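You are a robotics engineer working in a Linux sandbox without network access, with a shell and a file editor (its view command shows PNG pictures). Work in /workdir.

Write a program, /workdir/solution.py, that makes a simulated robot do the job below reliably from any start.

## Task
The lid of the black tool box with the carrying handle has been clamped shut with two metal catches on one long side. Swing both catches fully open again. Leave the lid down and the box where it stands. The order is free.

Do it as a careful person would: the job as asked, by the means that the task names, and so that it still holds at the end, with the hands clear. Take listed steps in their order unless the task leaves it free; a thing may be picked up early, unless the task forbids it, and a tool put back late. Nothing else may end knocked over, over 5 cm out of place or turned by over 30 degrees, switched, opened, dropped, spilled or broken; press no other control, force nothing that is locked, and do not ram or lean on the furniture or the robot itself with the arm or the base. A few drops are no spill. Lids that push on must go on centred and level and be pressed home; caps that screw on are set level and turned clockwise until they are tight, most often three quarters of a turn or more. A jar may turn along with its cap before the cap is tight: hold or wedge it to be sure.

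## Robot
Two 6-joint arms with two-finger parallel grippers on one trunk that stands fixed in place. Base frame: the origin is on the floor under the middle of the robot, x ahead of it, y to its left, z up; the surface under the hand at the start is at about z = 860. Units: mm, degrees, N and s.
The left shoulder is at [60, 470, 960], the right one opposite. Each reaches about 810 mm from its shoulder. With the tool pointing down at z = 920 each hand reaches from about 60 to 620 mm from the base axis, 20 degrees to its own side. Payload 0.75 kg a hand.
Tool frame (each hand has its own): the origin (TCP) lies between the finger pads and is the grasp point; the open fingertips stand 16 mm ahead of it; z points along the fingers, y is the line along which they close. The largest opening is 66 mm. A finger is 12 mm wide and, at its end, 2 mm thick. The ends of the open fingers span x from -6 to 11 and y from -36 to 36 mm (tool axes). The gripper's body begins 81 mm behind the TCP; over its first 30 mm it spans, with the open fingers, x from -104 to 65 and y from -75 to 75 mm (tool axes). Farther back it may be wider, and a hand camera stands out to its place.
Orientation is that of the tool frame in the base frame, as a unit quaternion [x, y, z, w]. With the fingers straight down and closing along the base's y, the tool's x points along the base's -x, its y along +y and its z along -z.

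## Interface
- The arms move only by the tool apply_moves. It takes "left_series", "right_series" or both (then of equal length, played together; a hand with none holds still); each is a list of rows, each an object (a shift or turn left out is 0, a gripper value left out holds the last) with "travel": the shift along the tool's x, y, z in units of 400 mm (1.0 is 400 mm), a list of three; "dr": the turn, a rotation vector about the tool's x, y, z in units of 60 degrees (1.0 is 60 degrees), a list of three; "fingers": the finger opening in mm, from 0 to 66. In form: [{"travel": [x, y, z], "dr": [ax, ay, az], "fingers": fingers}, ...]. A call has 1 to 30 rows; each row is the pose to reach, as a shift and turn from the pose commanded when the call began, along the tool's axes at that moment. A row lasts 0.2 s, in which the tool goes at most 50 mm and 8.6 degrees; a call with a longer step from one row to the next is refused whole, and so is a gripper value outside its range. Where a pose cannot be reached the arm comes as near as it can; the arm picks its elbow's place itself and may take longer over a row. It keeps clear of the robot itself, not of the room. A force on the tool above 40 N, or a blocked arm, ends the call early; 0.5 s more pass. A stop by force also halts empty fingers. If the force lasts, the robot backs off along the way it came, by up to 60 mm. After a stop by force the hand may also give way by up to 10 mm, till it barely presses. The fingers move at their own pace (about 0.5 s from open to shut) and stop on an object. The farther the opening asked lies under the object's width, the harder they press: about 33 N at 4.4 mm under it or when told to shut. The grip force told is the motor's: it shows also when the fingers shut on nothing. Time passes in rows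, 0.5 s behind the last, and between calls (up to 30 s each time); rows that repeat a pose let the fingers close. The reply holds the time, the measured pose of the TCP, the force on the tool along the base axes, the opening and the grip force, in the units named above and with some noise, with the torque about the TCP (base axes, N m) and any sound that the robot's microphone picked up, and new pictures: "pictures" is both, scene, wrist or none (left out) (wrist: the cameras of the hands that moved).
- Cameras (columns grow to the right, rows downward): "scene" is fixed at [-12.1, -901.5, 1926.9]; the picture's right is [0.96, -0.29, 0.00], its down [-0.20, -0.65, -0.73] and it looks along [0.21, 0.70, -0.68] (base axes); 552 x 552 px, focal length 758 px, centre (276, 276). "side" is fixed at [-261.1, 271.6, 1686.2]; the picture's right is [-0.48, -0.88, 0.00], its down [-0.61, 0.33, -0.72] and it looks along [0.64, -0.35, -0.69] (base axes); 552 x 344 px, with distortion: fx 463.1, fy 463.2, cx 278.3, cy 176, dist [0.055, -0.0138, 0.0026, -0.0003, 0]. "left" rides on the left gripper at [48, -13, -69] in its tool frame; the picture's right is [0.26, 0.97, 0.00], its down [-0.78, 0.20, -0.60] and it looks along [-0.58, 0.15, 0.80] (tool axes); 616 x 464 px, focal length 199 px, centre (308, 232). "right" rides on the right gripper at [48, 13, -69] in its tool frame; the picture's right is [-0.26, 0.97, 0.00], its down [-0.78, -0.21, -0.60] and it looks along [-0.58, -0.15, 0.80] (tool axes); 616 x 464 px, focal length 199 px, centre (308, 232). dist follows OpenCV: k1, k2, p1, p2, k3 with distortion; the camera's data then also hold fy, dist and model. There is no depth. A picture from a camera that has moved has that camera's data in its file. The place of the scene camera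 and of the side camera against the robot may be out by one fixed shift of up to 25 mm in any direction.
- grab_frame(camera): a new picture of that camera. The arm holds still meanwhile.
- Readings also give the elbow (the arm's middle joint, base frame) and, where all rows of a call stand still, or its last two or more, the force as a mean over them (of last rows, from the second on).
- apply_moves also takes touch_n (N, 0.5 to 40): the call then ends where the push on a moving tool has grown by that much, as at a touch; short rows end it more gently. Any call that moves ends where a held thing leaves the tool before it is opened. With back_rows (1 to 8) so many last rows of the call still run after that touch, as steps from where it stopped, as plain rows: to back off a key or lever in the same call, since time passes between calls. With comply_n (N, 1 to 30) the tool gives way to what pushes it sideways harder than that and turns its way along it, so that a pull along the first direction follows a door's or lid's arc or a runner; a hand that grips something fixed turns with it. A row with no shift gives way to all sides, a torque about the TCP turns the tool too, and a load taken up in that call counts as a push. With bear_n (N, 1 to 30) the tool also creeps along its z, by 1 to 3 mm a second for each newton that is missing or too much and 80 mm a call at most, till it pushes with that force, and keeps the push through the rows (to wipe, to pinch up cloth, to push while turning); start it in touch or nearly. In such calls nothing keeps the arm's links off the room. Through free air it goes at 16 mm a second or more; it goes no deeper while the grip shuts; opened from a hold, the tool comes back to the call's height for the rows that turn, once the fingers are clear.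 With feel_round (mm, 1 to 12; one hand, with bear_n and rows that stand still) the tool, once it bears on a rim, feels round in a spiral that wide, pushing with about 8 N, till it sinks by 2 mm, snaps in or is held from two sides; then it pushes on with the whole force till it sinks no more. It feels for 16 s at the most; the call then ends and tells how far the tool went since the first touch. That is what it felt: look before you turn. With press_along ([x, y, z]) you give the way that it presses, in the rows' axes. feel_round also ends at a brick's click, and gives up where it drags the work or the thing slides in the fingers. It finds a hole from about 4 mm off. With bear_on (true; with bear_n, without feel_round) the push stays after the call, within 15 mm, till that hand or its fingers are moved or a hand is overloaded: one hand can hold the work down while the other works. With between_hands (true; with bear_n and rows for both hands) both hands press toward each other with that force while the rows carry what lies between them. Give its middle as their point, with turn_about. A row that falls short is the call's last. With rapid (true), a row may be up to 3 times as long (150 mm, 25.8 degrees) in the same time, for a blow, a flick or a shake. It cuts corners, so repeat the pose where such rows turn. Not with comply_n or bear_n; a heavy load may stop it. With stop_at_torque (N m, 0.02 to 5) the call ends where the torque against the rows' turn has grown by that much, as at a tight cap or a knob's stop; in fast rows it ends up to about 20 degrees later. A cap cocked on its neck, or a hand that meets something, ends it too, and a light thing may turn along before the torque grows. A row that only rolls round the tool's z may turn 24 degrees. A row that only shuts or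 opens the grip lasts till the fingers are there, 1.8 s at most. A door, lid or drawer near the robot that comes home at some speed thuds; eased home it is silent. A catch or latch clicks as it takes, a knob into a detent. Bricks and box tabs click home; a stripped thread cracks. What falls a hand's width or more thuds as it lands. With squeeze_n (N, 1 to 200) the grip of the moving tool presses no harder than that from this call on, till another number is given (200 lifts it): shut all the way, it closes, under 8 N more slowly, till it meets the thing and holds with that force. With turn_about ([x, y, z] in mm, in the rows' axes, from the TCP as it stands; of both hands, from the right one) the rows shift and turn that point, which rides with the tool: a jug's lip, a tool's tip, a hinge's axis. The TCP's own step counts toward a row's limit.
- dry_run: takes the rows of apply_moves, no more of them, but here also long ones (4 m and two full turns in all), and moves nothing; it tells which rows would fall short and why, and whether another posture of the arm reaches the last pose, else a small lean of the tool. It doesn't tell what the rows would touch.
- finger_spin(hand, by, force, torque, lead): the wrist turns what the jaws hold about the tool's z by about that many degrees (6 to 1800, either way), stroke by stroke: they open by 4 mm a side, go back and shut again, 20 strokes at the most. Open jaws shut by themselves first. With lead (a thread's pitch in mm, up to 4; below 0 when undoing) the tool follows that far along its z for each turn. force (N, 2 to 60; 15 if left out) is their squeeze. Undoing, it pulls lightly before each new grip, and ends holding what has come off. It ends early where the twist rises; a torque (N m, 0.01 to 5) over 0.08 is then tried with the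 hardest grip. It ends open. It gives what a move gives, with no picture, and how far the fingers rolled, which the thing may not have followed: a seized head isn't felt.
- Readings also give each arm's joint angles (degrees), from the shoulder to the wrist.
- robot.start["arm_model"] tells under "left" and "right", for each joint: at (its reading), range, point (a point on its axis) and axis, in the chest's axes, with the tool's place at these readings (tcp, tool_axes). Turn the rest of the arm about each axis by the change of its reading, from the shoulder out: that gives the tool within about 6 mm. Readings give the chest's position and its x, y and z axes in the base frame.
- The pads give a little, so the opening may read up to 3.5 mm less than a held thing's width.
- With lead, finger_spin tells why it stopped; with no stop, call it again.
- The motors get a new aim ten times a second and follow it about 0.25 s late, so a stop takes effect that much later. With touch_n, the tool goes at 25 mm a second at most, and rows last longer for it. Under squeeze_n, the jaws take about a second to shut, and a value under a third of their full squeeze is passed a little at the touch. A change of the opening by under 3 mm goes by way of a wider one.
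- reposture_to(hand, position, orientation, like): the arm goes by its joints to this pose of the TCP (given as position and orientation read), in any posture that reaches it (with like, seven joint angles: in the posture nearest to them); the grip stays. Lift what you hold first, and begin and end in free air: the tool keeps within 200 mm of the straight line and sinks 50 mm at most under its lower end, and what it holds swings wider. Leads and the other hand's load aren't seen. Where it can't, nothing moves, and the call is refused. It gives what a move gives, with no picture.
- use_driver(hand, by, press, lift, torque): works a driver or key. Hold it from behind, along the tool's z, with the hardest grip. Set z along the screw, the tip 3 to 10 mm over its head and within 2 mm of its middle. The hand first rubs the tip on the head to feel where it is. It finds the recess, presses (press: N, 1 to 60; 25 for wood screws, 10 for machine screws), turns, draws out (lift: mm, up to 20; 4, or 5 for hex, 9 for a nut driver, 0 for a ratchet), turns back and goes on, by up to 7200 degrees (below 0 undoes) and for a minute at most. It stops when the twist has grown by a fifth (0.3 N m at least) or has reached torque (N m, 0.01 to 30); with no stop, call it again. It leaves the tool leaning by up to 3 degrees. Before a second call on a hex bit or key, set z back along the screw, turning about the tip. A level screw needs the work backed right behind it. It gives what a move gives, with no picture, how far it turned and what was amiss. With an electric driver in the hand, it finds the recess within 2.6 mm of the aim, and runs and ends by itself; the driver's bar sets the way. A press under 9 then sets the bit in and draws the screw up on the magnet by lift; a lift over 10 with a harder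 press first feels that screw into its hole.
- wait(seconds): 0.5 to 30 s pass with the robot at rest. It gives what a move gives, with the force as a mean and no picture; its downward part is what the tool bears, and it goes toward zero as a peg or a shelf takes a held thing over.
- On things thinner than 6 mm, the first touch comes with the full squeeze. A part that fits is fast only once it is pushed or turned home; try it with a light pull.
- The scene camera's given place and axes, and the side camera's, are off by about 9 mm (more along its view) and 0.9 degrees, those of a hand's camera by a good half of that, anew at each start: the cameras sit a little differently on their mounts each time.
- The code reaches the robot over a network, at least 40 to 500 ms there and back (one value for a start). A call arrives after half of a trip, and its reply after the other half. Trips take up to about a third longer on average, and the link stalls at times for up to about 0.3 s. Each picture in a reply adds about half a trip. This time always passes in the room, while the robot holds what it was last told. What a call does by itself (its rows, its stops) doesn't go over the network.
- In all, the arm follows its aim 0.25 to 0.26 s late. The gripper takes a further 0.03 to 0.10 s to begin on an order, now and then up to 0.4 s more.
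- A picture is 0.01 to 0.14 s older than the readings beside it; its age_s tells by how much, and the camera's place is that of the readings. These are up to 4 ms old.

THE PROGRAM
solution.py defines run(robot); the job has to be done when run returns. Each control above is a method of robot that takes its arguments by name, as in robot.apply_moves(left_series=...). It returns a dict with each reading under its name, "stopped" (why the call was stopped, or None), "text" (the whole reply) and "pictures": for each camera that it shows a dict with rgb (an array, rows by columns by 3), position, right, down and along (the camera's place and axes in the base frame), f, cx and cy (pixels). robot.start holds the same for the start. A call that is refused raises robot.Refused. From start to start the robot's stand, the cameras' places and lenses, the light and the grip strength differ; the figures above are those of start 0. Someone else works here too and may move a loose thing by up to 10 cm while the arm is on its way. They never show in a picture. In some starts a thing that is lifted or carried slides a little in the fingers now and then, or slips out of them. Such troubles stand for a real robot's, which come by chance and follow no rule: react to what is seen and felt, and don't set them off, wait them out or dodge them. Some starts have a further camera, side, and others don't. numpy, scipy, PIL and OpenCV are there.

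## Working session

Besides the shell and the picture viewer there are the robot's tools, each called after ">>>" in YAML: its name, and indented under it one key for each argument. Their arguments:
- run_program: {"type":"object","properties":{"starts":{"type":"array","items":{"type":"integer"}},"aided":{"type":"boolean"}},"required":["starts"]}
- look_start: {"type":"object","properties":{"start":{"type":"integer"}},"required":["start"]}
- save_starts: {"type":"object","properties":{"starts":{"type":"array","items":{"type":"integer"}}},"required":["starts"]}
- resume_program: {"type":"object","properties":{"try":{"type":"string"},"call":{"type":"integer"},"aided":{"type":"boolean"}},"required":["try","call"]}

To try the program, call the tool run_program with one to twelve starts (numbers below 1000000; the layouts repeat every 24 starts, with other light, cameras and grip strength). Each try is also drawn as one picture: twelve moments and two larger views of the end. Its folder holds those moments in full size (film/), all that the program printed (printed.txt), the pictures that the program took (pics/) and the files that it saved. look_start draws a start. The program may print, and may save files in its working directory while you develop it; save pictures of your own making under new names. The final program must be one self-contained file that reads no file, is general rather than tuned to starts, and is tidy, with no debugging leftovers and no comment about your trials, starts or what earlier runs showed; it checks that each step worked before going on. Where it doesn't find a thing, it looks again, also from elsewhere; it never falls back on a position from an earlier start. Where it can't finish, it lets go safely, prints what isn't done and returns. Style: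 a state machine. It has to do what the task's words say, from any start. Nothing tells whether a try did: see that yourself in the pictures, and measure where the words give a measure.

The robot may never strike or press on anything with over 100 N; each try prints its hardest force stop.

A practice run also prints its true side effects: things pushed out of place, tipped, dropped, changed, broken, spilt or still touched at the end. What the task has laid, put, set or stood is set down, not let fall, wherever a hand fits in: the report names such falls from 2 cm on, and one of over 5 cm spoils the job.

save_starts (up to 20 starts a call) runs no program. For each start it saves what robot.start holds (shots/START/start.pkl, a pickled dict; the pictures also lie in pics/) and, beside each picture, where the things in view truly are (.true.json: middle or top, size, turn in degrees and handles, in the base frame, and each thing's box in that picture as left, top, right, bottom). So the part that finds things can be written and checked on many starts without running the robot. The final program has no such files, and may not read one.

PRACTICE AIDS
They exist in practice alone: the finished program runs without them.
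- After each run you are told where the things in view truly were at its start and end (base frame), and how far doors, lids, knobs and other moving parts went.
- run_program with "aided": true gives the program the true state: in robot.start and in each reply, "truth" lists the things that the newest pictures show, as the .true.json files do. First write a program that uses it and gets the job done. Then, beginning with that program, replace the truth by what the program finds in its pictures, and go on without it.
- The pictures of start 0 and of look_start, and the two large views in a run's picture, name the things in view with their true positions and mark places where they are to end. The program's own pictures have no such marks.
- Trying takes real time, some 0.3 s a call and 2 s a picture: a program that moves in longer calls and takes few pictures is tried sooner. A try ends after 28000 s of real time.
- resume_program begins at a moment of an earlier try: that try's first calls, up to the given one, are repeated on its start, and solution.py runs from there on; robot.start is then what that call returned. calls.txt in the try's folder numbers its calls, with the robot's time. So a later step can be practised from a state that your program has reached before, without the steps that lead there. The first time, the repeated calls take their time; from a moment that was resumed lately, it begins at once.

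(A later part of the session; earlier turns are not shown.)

```bash
cd /workdir && ls && cat build.sh && wc -l dev/*.py && cat dev/p0_head.py dev/p2_arm.py
```

```text
ba.py
build.sh
dev
fing.py
fz.py
geo.py
geo2.py
kin.py
mont.py
old
ov.py
pics
pr.sh
runs
shots
showlog.py
solution.py
start0
summary.py
v
zoom.py
#!/bin/bash
cd /workdir; cat dev/p0_head.py dev/p1_vision.py > solution.py; echo >> solution.py; cat dev/p2_arm.py dev/p3_job.py "$@" >> solution.py; python3 -c "import solution"
   70 dev/ba3.py
   40 dev/base.py
   20 dev/p0_head.py
  397 dev/p1_vision.py
  188 dev/p2_arm.py
  323 dev/p3_job.py
   71 dev/p4_dev.py
   46 dev/p5_faults.py
    2 dev/p5_keys.py
   20 dev/p6_exp.py
    2 dev/p6_tmp.py
    9 dev/reinit.py
    6 dev/show.py
   16 dev/stats.py
   23 dev/t_creep.py
   17 dev/t_fit.py
   12 dev/t_fit2.py
   12 dev/t_fit3.py
   21 dev/t_fric.py
    8 dev/t_lag.py
   11 dev/t_mask.py
   10 dev/t_press.py
    8 dev/t_raw.py
   15 dev/t_reach.py
   17 dev/t_reach2.py
   13 dev/t_reach3.py
    8 dev/t_search.py
   24 dev/t_stiff.py
   10 dev/t_z.py
   39 dev/vt.py
 1458 total
"""Swing both catches of the black tool box fully open.

A wire model of the box is fitted to the edges in the pictures. One hand
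presses on the lid so that the box cannot slide. The other pinches a catch by
its sides and swings it round its hinge down to its stop. A picture then tells
the catch's angle, and the hands change roles.

Box frame: the origin lies midway between the two catch hinges, x points into
the box, y runs along the hinges, z is up. Units: mm, degrees, N.
"""
import itertools
from dataclasses import dataclass, replace
from enum import Enum, auto

import cv2
import numpy as np
from scipy.ndimage import map_coordinates
from scipy.optimize import least_squares
from scipy.spatial.transform import Rotation

# ------------------------------------------------------------------ the arms
ROW_TRAVEL, ROW_TURN, MOST_ROWS = 400.0, 60.0, 30
UP = np.array([0.0, 0.0, 1.0])
TOOL_DOWN = np.diag([-1.0, 1.0, -1.0])
JOINT_PLAY = np.array([0.15, 0.87, 0.55, 0.15, 0.28, 0.25])   # how far friction holds each joint back
PLAY_GROWTH = np.array([0, 0.0135, 0, 0, 0, 0])               # more, for each degree the arm leans out
JOINT_MARGIN = np.array([5.0, 5.0, 28.0, 5.0, 7.0, 5.0])      # kept from the joints' ends in planning
WIDE_OPEN, SHUT = 66, 0
SQUEEZE = 14.0
PALM = np.array([0.0, 0.0, -100.0])   # the middle of the gripper's body
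PALMS_APART = 170.0
FAST, GENTLE = 28.0, 10.0   # mm a row


class Trouble(Exception):
    """A step did not work."""


class Chain:
    """Kinematics of one arm in the base frame."""

    def __init__(self, start, side):
        model = start["arm_model"][side]
        chest, chest_axes = np.array(start["chest position"]), np.array(start["chest axes"])
        self.joints = [k for k, axis in enumerate(model["axis"]) if np.any(axis)]
        self.zero = np.array(model["at"])[self.joints]
        self.low, self.high = np.array(model["range"])[self.joints].T
        self.points = np.array(model["point"])[self.joints] @ chest_axes + chest
        self.axes = unit(np.array(model["axis"])[self.joints] @ chest_axes)
        self.tcp = np.array(model["tcp"]) @ chest_axes + chest
        self.tool = Rotation.from_matrix((np.array(model["tool_axes"]) @ chest_axes).T).as_matrix()

    def forward(self, angles):
        """Place and axes of the tool, and their rates by the joints."""
        axes, shift, lines = np.eye(3), np.zeros(3), []
        for joint, axis, point in zip(turn_by(self.axes * (angles - self.zero)[:, None]), self.axes, self.points):
            lines.append((axes @ axis, axes @ point + shift))
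            shift, axes = shift + axes @ (point - joint @ point), axes @ joint
        place = axes @ self.tcp + shift
        return place, axes @ self.tool, np.array([np.r_[np.cross(a, place - p), a] for a, p in lines]).T

    def inverse(self, place, axes, angles, margin=1.0):
        """Joint angles near the given ones for this tool pose; None if it is out of reach."""
        weight = np.repeat([1.0, 200.0], 3)
        for _ in range(40):
            at, at_axes, rates = self.forward(angles)
            miss = weight * np.r_[place - at, np.radians(turn_vector(axes @ at_axes.T))]
            if np.linalg.norm(miss) < 0.02:
                return angles
            rates = rates * weight[:, None]
            step = np.degrees(np.linalg.solve(rates.T @ rates + 25 * np.eye(6), rates.T @ miss))
            angles = np.clip(angles + step * min(1, 20 / abs(step).max()), self.low + margin, self.high - margin)
        return None


class Arm:
    """One arm with its hand and camera. Poses are (place of the TIP, tool axes)."""

    def __init__(self, robot, side):
        self.robot, self.side, self.reading = robot, side, robot.start
        self.chain = Chain(robot.start, side)
        self.shoulder = self.chain.points[1]
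        self.outward = np.sign(self.shoulder[1])
        self.partner = None       # the other arm
        self.command = self.tcp, self.axes
        self.sag = np.zeros(6)    # the joints' offsets from their aims, beyond their play
        picture = robot.start["pictures"].get(side) or robot.grab_frame(camera=side)["pictures"][side]
        self.given_mount = (picture["position"] - self.tcp) @ self.axes, self.axes.T @ camera_axes(picture)
        self.mount = None

    def read(self, name):
        return np.array(self.reading[f"{self.side}_{name}"], float)

    @property
    def tcp(self):
        return self.read("position")

    @property
    def axes(self):
        return Rotation.from_quat(self.read("orientation")).as_matrix()

    @property
    def tip(self):
        return self.tcp + self.axes @ TIP

    @property
    def angles(self):
        return self.read("joint angles")[self.chain.joints]

    @property
    def opening(self):
        return float(self.read("gripper_width"))

    def elbow_bend(self, tip, axes):
        """How far the elbow is bent at this pose; 0 if it is out of reach."""
        angles = self.chain.inverse(tip - axes @ TIP, axes, self.angles, JOINT_MARGIN)
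        return 0.0 if angles is None else angles[2]

    def view(self):
        """The hand camera's picture of the last move, without what the fingers hide."""
        eye, axes = self.mount
        view = View(self.reading["pictures"][self.side], self.tcp + self.axes @ eye, self.axes @ axes)
        for pair, sign in itertools.product(zip(FINGER_SECTIONS, FINGER_SECTIONS[1:]), (1, -1)):
            corners = [[x, sign * (self.opening / 2 + y), z]
                       for z, *xs, thickness in pair for x in xs for y in (-1.5, thickness)]
            view.hide(corners @ self.axes.T + self.tcp)
        return view

    def set_fingers(self, opening):
        if abs(self.opening - opening) > 3:
            self._play([self.command] * 2, fingers=opening, squeeze_n=SQUEEZE)

    def move(self, poses, pace=FAST, touching=False, picture=False):
        """Go through the poses in straight lines, each joint's aim leading by its lag."""
        path = self._joint_path(poses, pace)
        aims, ways = self._aims(path)
        rows = self._rows(aims + aims[-1:])
        other_palm = self.partner.tcp + self.partner.axes @ PALM
        gaps = [np.linalg.norm(place + axes @ PALM - other_palm) for place, axes in rows]
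        if min(gaps) < min(PALMS_APART, gaps[0] - 15):
            raise Trouble("the hands would come too near to each other")
        for first in range(0, len(rows), MOST_ROWS):
            self._play(rows[first:first + MOST_ROWS], picture and first + MOST_ROWS >= len(rows))
        if not touching:
            miss = self._angles_of(self.tcp, self.axes) - path[-1]
            self.sag = np.clip(self.sag + miss * (abs(ways) > 0.8), -2.5, 2.5)

    def _angles_of(self, place, axes):
        angles = self.chain.inverse(place, axes, self.angles, margin=-5.0)
        return self.angles if angles is None else angles

    def _joint_path(self, poses, pace):
        """Joint angles along the way, a row apart, slowing down toward the end."""
        path = [self._angles_of(self.tcp, self.axes)]
        for leg, ((tip0, axes0), (tip1, axes1)) in enumerate(zip([(self.tip, self.axes), *poses], poses), 1):
            twist = turn_vector(axes1 @ axes0.T)
            steps = max(np.linalg.norm(tip1 - tip0) / pace, np.linalg.norm(twist) / 4)
            if leg < len(poses):
                shares = np.linspace(0, 1, int(steps) + 2)
            else:
                shares = np.sin(np.linspace(0, np.pi / 2, int(steps * np.pi / 2) + 3))
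            for share in shares[1:]:
                axes = turn_by(share * twist) @ axes0
                path.append(self.chain.inverse(tip0 + share * (tip1 - tip0) - axes @ TIP, axes, path[-1]))
                if path[-1] is None:
                    raise Trouble(f"the {self.side} hand's way is out of reach")
        return path

    def _aims(self, path):
        """Joint aims that make the joints follow the path, and each joint's last run one way."""
        lead = self._angles_of(*self.command) - path[0]
        aims, ways = [], np.zeros(6)
        for here, there in zip(path, path[1:]):
            step = there - here
            ways = np.where(ways * step < 0, step, ways + step)
            play = JOINT_PLAY + PLAY_GROWTH * there
            lead = np.where(abs(ways) > 0.05, np.sign(ways) * play - self.sag, lead)
            if not aims:
                aims.append(here + lead)
            aims.append(there + lead)
        return [np.clip(aim, self.chain.low + 1, self.chain.high - 1) for aim in aims], ways

    def _rows(self, aims):
        """Tool poses for the aims, with more between them where a step is too long for a row."""
        poses = [self.command] + [self.chain.forward(aim)[:2] for aim in aims]
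        rows = []
        for (place0, axes0), (place1, axes1) in zip(poses, poses[1:]):
            shift, twist = place1 - place0, turn_vector(axes1 @ axes0.T)
            steps = int(max(np.linalg.norm(shift) / 45, np.linalg.norm(twist) / 8)) + 1
            rows += [(place0 + share * shift, turn_by(share * twist) @ axes0)
                     for share in np.arange(1, steps + 1) / steps]
        return rows

    def _play(self, poses, picture=False, fingers=None, **options):
        place, axes = self.command
        grip = {} if fingers is None else {"fingers": fingers}
        rows = [{"travel": ((to - place) @ axes / ROW_TRAVEL).tolist(),
                 "dr": (turn_vector(axes.T @ to_axes) / ROW_TURN).tolist(), **grip} for to, to_axes in poses]
        try:
            self.reading = self.robot.apply_moves(**{f"{self.side}_series": rows}, **options,
                                                  pictures="wrist" if picture else "none")
        except self.robot.Refused as refusal:
            raise Trouble(f"a move was refused: {refusal}") from refusal
        self.command = poses[-1]
        if self.reading["stopped"] or np.linalg.norm(self.tcp - poses[-1][0]) > 70:
            self.command = self.tcp, self.axes
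            raise Trouble(f"the {self.side} hand stopped: {self.reading['stopped'] or 'short of its aim'}")
```

```bash
cd /workdir && cat dev/p3_job.py
```

```text
# --------------------------------------------------------- steering by sight
LEAST_EVIDENCE = 60.0
LEAST_LEAN = 25
EASY_BEND = 55.0   # with a straighter elbow, friction alone comes near the force limit


def heading(vector):
    return np.degrees(np.arctan2(vector[1], vector[0]))


class Hand(Arm):
    """An arm that steers by the box as it sees it. Points are given from the hinge of its catch."""

    def __init__(self, robot, side):
        super().__init__(robot, side)
        self.catch = None       # the catch at which it works; None while it waits aside
        self.box = None         # level pose of the box, in terms of this arm's readings
        self.skew = np.eye(3)   # how the error of the readings turns what the camera sees

    @property
    def point(self):
        return self.box.from_base(self.tip) - hinge(self.catch)

    @property
    def tilt(self):
        """The tool's axes in the box frame."""
        return (self.skew @ self.box.axes).T @ self.axes

    @property
    def catch_angle(self):
        return self.box.angles[self.catch]

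    def pose(self, point, tilt):
        return self.box.to_base(hinge(self.catch) + point), self.skew @ self.box.axes @ tilt

    def easy_tilt(self, catch, point, roll=0):
        """A tilt toward the shoulder that lets the arm reach the point at ease; None if none reaches it."""
        place, best, most = self.box.to_base(hinge(catch) + point), None, 0.0
        for more in range(0, 33, 2):
            tilt = turn("x", -self.outward * (roll + 0.6 * more)) @ turn("y", -LEAST_LEAN - more) @ TOOL_DOWN
            bend = self.elbow_bend(place, self.skew @ self.box.axes @ tilt)
            if bend > most:
                best, most = tilt, bend
            if bend > EASY_BEND:
                break
        return best

    def tilt_for(self, point, roll=0):
        tilt = self.easy_tilt(self.catch, point, roll)
        if tilt is None:
            raise Trouble(f"the box is out of the {self.side} hand's reach")
        return tilt

    def look(self, search):
        """Update the box from the newest picture, and return it as seen."""
        guess = Box(self.tip + self.skew @ (self.box.origin - self.tip), self.skew @ self.box.axes, self.box.angles)
        seen = search(self.view(), guess, self.catch)
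        if seen.evidence < 2 * LEAST_EVIDENCE or seen.catch_match[self.catch] < FAIR_MATCH:
            raise Trouble(f"the {CATCH_NAMES[self.catch]} is not where it was expected")
        self.adopt(seen, self.box.yaw + seen.yaw - guess.yaw)
        return seen

    def adopt(self, seen, yaw):
        """Set the box level, at this yaw, so that it lies against the tip as it was seen."""
        axes = turn("z", yaw)
        self.skew = seen.axes @ axes.T
        self.box = Box(self.tip - axes @ seen.from_base(self.tip), axes, seen.angles)

    def approach(self, point, tilt):
        """Go there and look. The way, as read and as seen, tells the box's yaw without the wrist's error."""
        was_read, was_seen = self.tip, self.point
        self.move([self.pose(point, tilt)], picture=True)
        seen = self.look(follow)
        if np.linalg.norm((self.point - was_seen)[:2]) > 70:
            error = (heading(self.tip - was_read) - heading(self.point - was_seen) - seen.yaw + 180) % 360 - 180
            self.adopt(seen, seen.yaw + np.clip(error, -7, 7))

    def turn_catch(self, angle, picture=False):
        """Carry the pinched catch round its hinge to this angle."""
        by = angle - self.catch_angle
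        self.box = self.box.with_angle(self.catch, min(angle, FULLY_OPEN))
        arc = [turn("y", -part) @ self.point for part in np.linspace(0, by, int(abs(by) / 5) + 2)[1:]]
        self.move([self.pose(point, self.tilt) for point in arc], GENTLE, touching=True, picture=picture)

    def rest(self, place, picture=False):
        self.move([(place * [1, self.outward, 1] + [0, self.shoulder[1], 0], TOOL_DOWN)], picture=picture)
        self.catch = None


# ------------------------------------------------------------------- the job
# Places of a waiting tip: x, y outward from its shoulder, z. The later ones give other views.
RESTS = np.array([[290.0, 0.0, 1150.0], [330.0, 50.0, 1180.0], [250.0, -40.0, 1160.0], [230.0, 110.0, 1170.0]])
# Places of the tip for looking at a catch, from its hinge; y is toward the arm's own side.
LOOKOUTS = np.array([[-110.0, 25.0, 160.0], [-95.0, 60.0, 185.0], [-130.0, 40.0, 145.0]])
# The hands scan the table round these places if the fixed cameras do not lead to the box.
SCAN_PLACES = [(380.0, y, 0.0) for y in (0.0, 240.0, -240.0)]
ON_LID = np.array([50.0, -8.0, 84.0])   # the tip of the helping hand, behind its catch
LOOKOUT_ROLL, HELPER_ROLL = 5, 28       # outward, away from the other hand
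LID_DOUBT = 14.0       # how far the lid may be felt from where it was seen
LID_PUSH = 12.0
MORE_PUSH = 3.0        # for each further swing of the same catch
ARM_GIVE = 6.5e-6      # mm that an arm yields for each N and square mm of its reach
STAND_OFF = 45.0       # how far a hand waits from what it is to touch
PINCH_WIDTHS = 17.0, 40.0
FIRST_PULL = 18.0      # the swing pauses at this angle for a look
UNCLAMPED = 7.0        # from this angle on, a catch turns freely
OVERRUN = 5.0          # the swing aims this far past the stop
OPEN_ENOUGH = 106.0
FAR_LOOK_ERROR = 10.0  # of an angle read from a lookout
MOST_SWINGS, MOST_SETBACKS = 5, 12


class State(Enum):
    PARK = auto()
    FIND = auto()
    CHOOSE = auto()
    INSPECT = auto()
    STEADY = auto()
    ALIGN = auto()
    PINCH = auto()
    UNCLAMP = auto()
    SWING = auto()
    CHECK = auto()
    RECOVER = auto()
    FINISH = auto()
    END = auto()


class Job:
    def __init__(self, robot):
        self.robot = robot
        self.hands = [Hand(robot, side) for side in ("left", "right")]
        self.hands[0].partner, self.hands[1].partner = self.hands[::-1]
        self.worker = None          # the hand that swings a catch
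        self.helper = None          # the hand that steadies the box, if it can reach it
        self.leads = []             # places where the box may be, still to be looked at
        self.angles = np.zeros(2)   # of the catches, as last seen
        self.opened = [False, False]
        self.swings = [0, 0]
        self.setbacks = 0

    def run(self):
        steps = {State.PARK: self.park, State.FIND: self.find, State.CHOOSE: self.choose,
                 State.INSPECT: self.inspect, State.STEADY: self.steady, State.ALIGN: self.align,
                 State.PINCH: self.pinch, State.UNCLAMP: self.unclamp, State.SWING: self.swing,
                 State.CHECK: self.check, State.RECOVER: self.recover, State.FINISH: self.finish}
        state = State.PARK
        while state is not State.END:
            try:
                state = steps[state]()
            except Trouble as trouble:
                print(f"{state.name}: {trouble}")
                self.setbacks += 1
                state = State.RECOVER if self.setbacks < MOST_SETBACKS else State.FINISH

    # ---------------------------------------------------------------- states
    def park(self):
        """Take both hands aside and measure how each camera sits against its fingers."""
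        for hand in self.hands:
            if hand.mount is None:
                hand.set_fingers(WIDE_OPEN)
                hand.rest(RESTS[self.setbacks % len(RESTS)], picture=True)
                hand.mount = fit_mount(hand.reading["pictures"][hand.side], *hand.given_mount, hand.opening)
            if hand.mount is None:
                raise Trouble(f"the {hand.side} camera does not show its fingers clearly")
        return State.FIND

    def find(self):
        """Take the next place where the box may be, first those that the fixed cameras show."""
        if not self.leads:
            cameras = ["scene"] + ["side"] * ("side" in self.robot.start["pictures"])
            fits = [search_table(View(self.robot.grab_frame(camera=name)["pictures"][name]), self.angles)
                    for name in cameras]
            fits.sort(key=lambda fit: -fit.evidence)
            self.leads = [(*fit.origin[:2], fit.yaw) for fit in fits if fit.evidence > LEAST_EVIDENCE] + SCAN_PLACES
        lead = self.leads.pop(0)
        for hand in self.hands:
            hand.box = standing_box(*lead, self.angles)
        return State.CHOOSE

    def choose(self):
        """Give the next catch to the hand on its side, or failing that to the other one."""
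        for catch, hand in [(0, 0), (1, 1), (0, 1), (1, 0)]:
            worker, other = self.hands[hand], self.hands[1 - hand]
            if (not self.opened[catch] and self.swings[catch] < MOST_SWINGS
                    and worker.easy_tilt(catch, HOLD + STAND_OFF * UP) is not None):
                break
        else:
            return State.FINISH
        helps = hand == catch and other.easy_tilt(1 - catch, ON_LID + STAND_OFF * UP, HELPER_ROLL) is not None
        self.worker, self.helper = worker, other if helps else None
        posts = {other: 1 - catch if helps else None, worker: catch}
        if all(hand.catch == post for hand, post in posts.items()):
            return State.STEADY if helps else State.ALIGN
        if not helps:
            other.rest(RESTS[0])
        for hand, post in posts.items():
            hand.catch = post
        return State.INSPECT

    def inspect(self):
        """Each hand at the box looks at its catch from in front and above."""
        for hand in self.crew():
            lookout = LOOKOUTS[self.setbacks % len(LOOKOUTS)] * [1, hand.outward, 1]
            hand.move([hand.pose(lookout, hand.tilt_for(lookout, LOOKOUT_ROLL))], picture=True)
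            hand.box = replace(hand.box, angles=self.angles)
            hand.look(search_near)
            self.note_angle(hand)
            self.opened[hand.catch] &= hand.catch_angle > OPEN_ENOUGH - FAR_LOOK_ERROR
            if np.linalg.norm(hand.point - lookout) > 55:
                self.leads = [(*hand.box.origin[:2], hand.box.yaw)]
                raise Trouble("the box stands elsewhere")
        self.leads = []
        return State.CHOOSE

    def steady(self):
        """Feel for the lid with the helper's shut fingertips, then aim below it so that they press."""
        hand = self.helper
        spot = ON_LID * [1, hand.outward, 1]
        tilt = hand.tilt_for(spot + STAND_OFF * UP, HELPER_ROLL)
        hand.set_fingers(SHUT)
        hand.move([hand.pose(spot + STAND_OFF * UP, tilt)])
        push = LID_PUSH + MORE_PUSH * self.swings[self.worker.catch]
        top = spot
        for depth in (LID_DOUBT, push * ARM_GIVE * np.sum((hand.tip - hand.shoulder)[:2] ** 2)):
            hand.move([hand.pose(top - depth * UP, tilt)], GENTLE, touching=True)
            top = np.r_[spot[:2], hand.point[2]]
            if abs(top[2] - spot[2]) > LID_DOUBT:
                raise Trouble(f"the {hand.side} hand does not rest on the lid")
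        return State.ALIGN

    def align(self):
        """Bring the open fingers before the catch, then to both sides of it."""
        hand = self.worker
        tilt = hand.tilt_for(hold_at(hand.catch_angle) + STAND_OFF / 3 * UP)
        hand.approach(hold_at(hand.catch_angle) - STAND_OFF * tilt[:, 2], tilt)
        for _ in range(4):
            hand.move([hand.pose(hold_at(hand.catch_angle), tilt)], GENTLE, picture=True)
            hand.look(follow)
            if np.all(abs(hand.point - hold_at(hand.catch_angle)) < [3.5, 4, 5]):
                return State.PINCH
        raise Trouble(f"the fingers do not settle at the {CATCH_NAMES[hand.catch]}")

    def pinch(self):
        hand = self.worker
        hand.set_fingers(SHUT)
        if not PINCH_WIDTHS[0] < hand.opening < PINCH_WIDTHS[1]:
            raise Trouble(f"the fingers do not hold the {CATCH_NAMES[hand.catch]}")
        self.swings[hand.catch] += 1
        return State.UNCLAMP if hand.catch_angle < UNCLAMPED else State.SWING

    def unclamp(self):
        """Pull the catch a little way off the lid. If the box came along instead, slide it back."""
        hand = self.worker
        stood = hand.box.to_base(hinge(hand.catch))
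        hand.turn_catch(FIRST_PULL, picture=True)
        hand.look(follow_pull)
        if hand.catch_angle < UNCLAMPED:
            back = (stood - hand.box.to_base(hinge(hand.catch))) * [1, 1, 0]
            hand.move([(hand.tip + back, hand.axes)], GENTLE, touching=True)
            raise Trouble(f"the {CATCH_NAMES[hand.catch]} did not give")
        return State.SWING

    def swing(self):
        """Swing the catch down to its stop. However that ends, the next look tells how far it got."""
        try:
            self.worker.turn_catch(FULLY_OPEN + OVERRUN)
        except Trouble as trouble:
            print(f"SWING: {trouble}")
        return State.CHECK

    def check(self):
        """Let go, and read the catch's angle from close by."""
        hand = self.worker
        hand.set_fingers(WIDE_OPEN)
        hand.move([(hand.tip - STAND_OFF * hand.axes[:, 2], hand.axes)], GENTLE, picture=True)
        hand.look(follow)
        self.note_angle(hand)
        self.opened[hand.catch] = hand.catch_angle >= OPEN_ENOUGH
        for hand in self.crew():
            self.let_go(hand)
        return State.INSPECT

    def recover(self):
        """Get clear of the box and begin again with finding it."""
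        for hand in self.crew():
            self.let_go(hand)
            hand.rest(RESTS[0])
        return State.PARK

    def finish(self):
        """Take the hands aside and report."""
        for hand in self.crew():
            try:
                self.let_go(hand)
                hand.rest(RESTS[0])
            except Trouble as trouble:
                print(f"NOT DONE: the {hand.side} hand is not aside: {trouble}")
        for name, opened in zip(CATCH_NAMES, self.opened):
            print(f"The {name} is fully open." if opened else f"NOT DONE: the {name} was not seen fully open.")
        return State.END

    # --------------------------------------------------------------- helpers
    def crew(self):
        """The hands that are at the box, the worker first."""
        return [hand for hand in (self.worker, self.helper) if hand is not None and hand.catch is not None]

    def note_angle(self, hand):
        self.angles = np.where(np.arange(2) == hand.catch, hand.catch_angle, self.angles)

    def let_go(self, hand):
        """Free the catch or the lid, and raise the open hand over the box."""
        if hand is self.worker:
            hand.set_fingers(WIDE_OPEN)
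        rise = ON_LID[2] + STAND_OFF - hand.point[2]
        if rise > 10:
            hand.move([(hand.tip + rise * UP - STAND_OFF / 3 * hand.axes[:, 2], hand.axes)], 2 * GENTLE)
        hand.set_fingers(WIDE_OPEN)


def run(robot):
    Job(robot).run()
```

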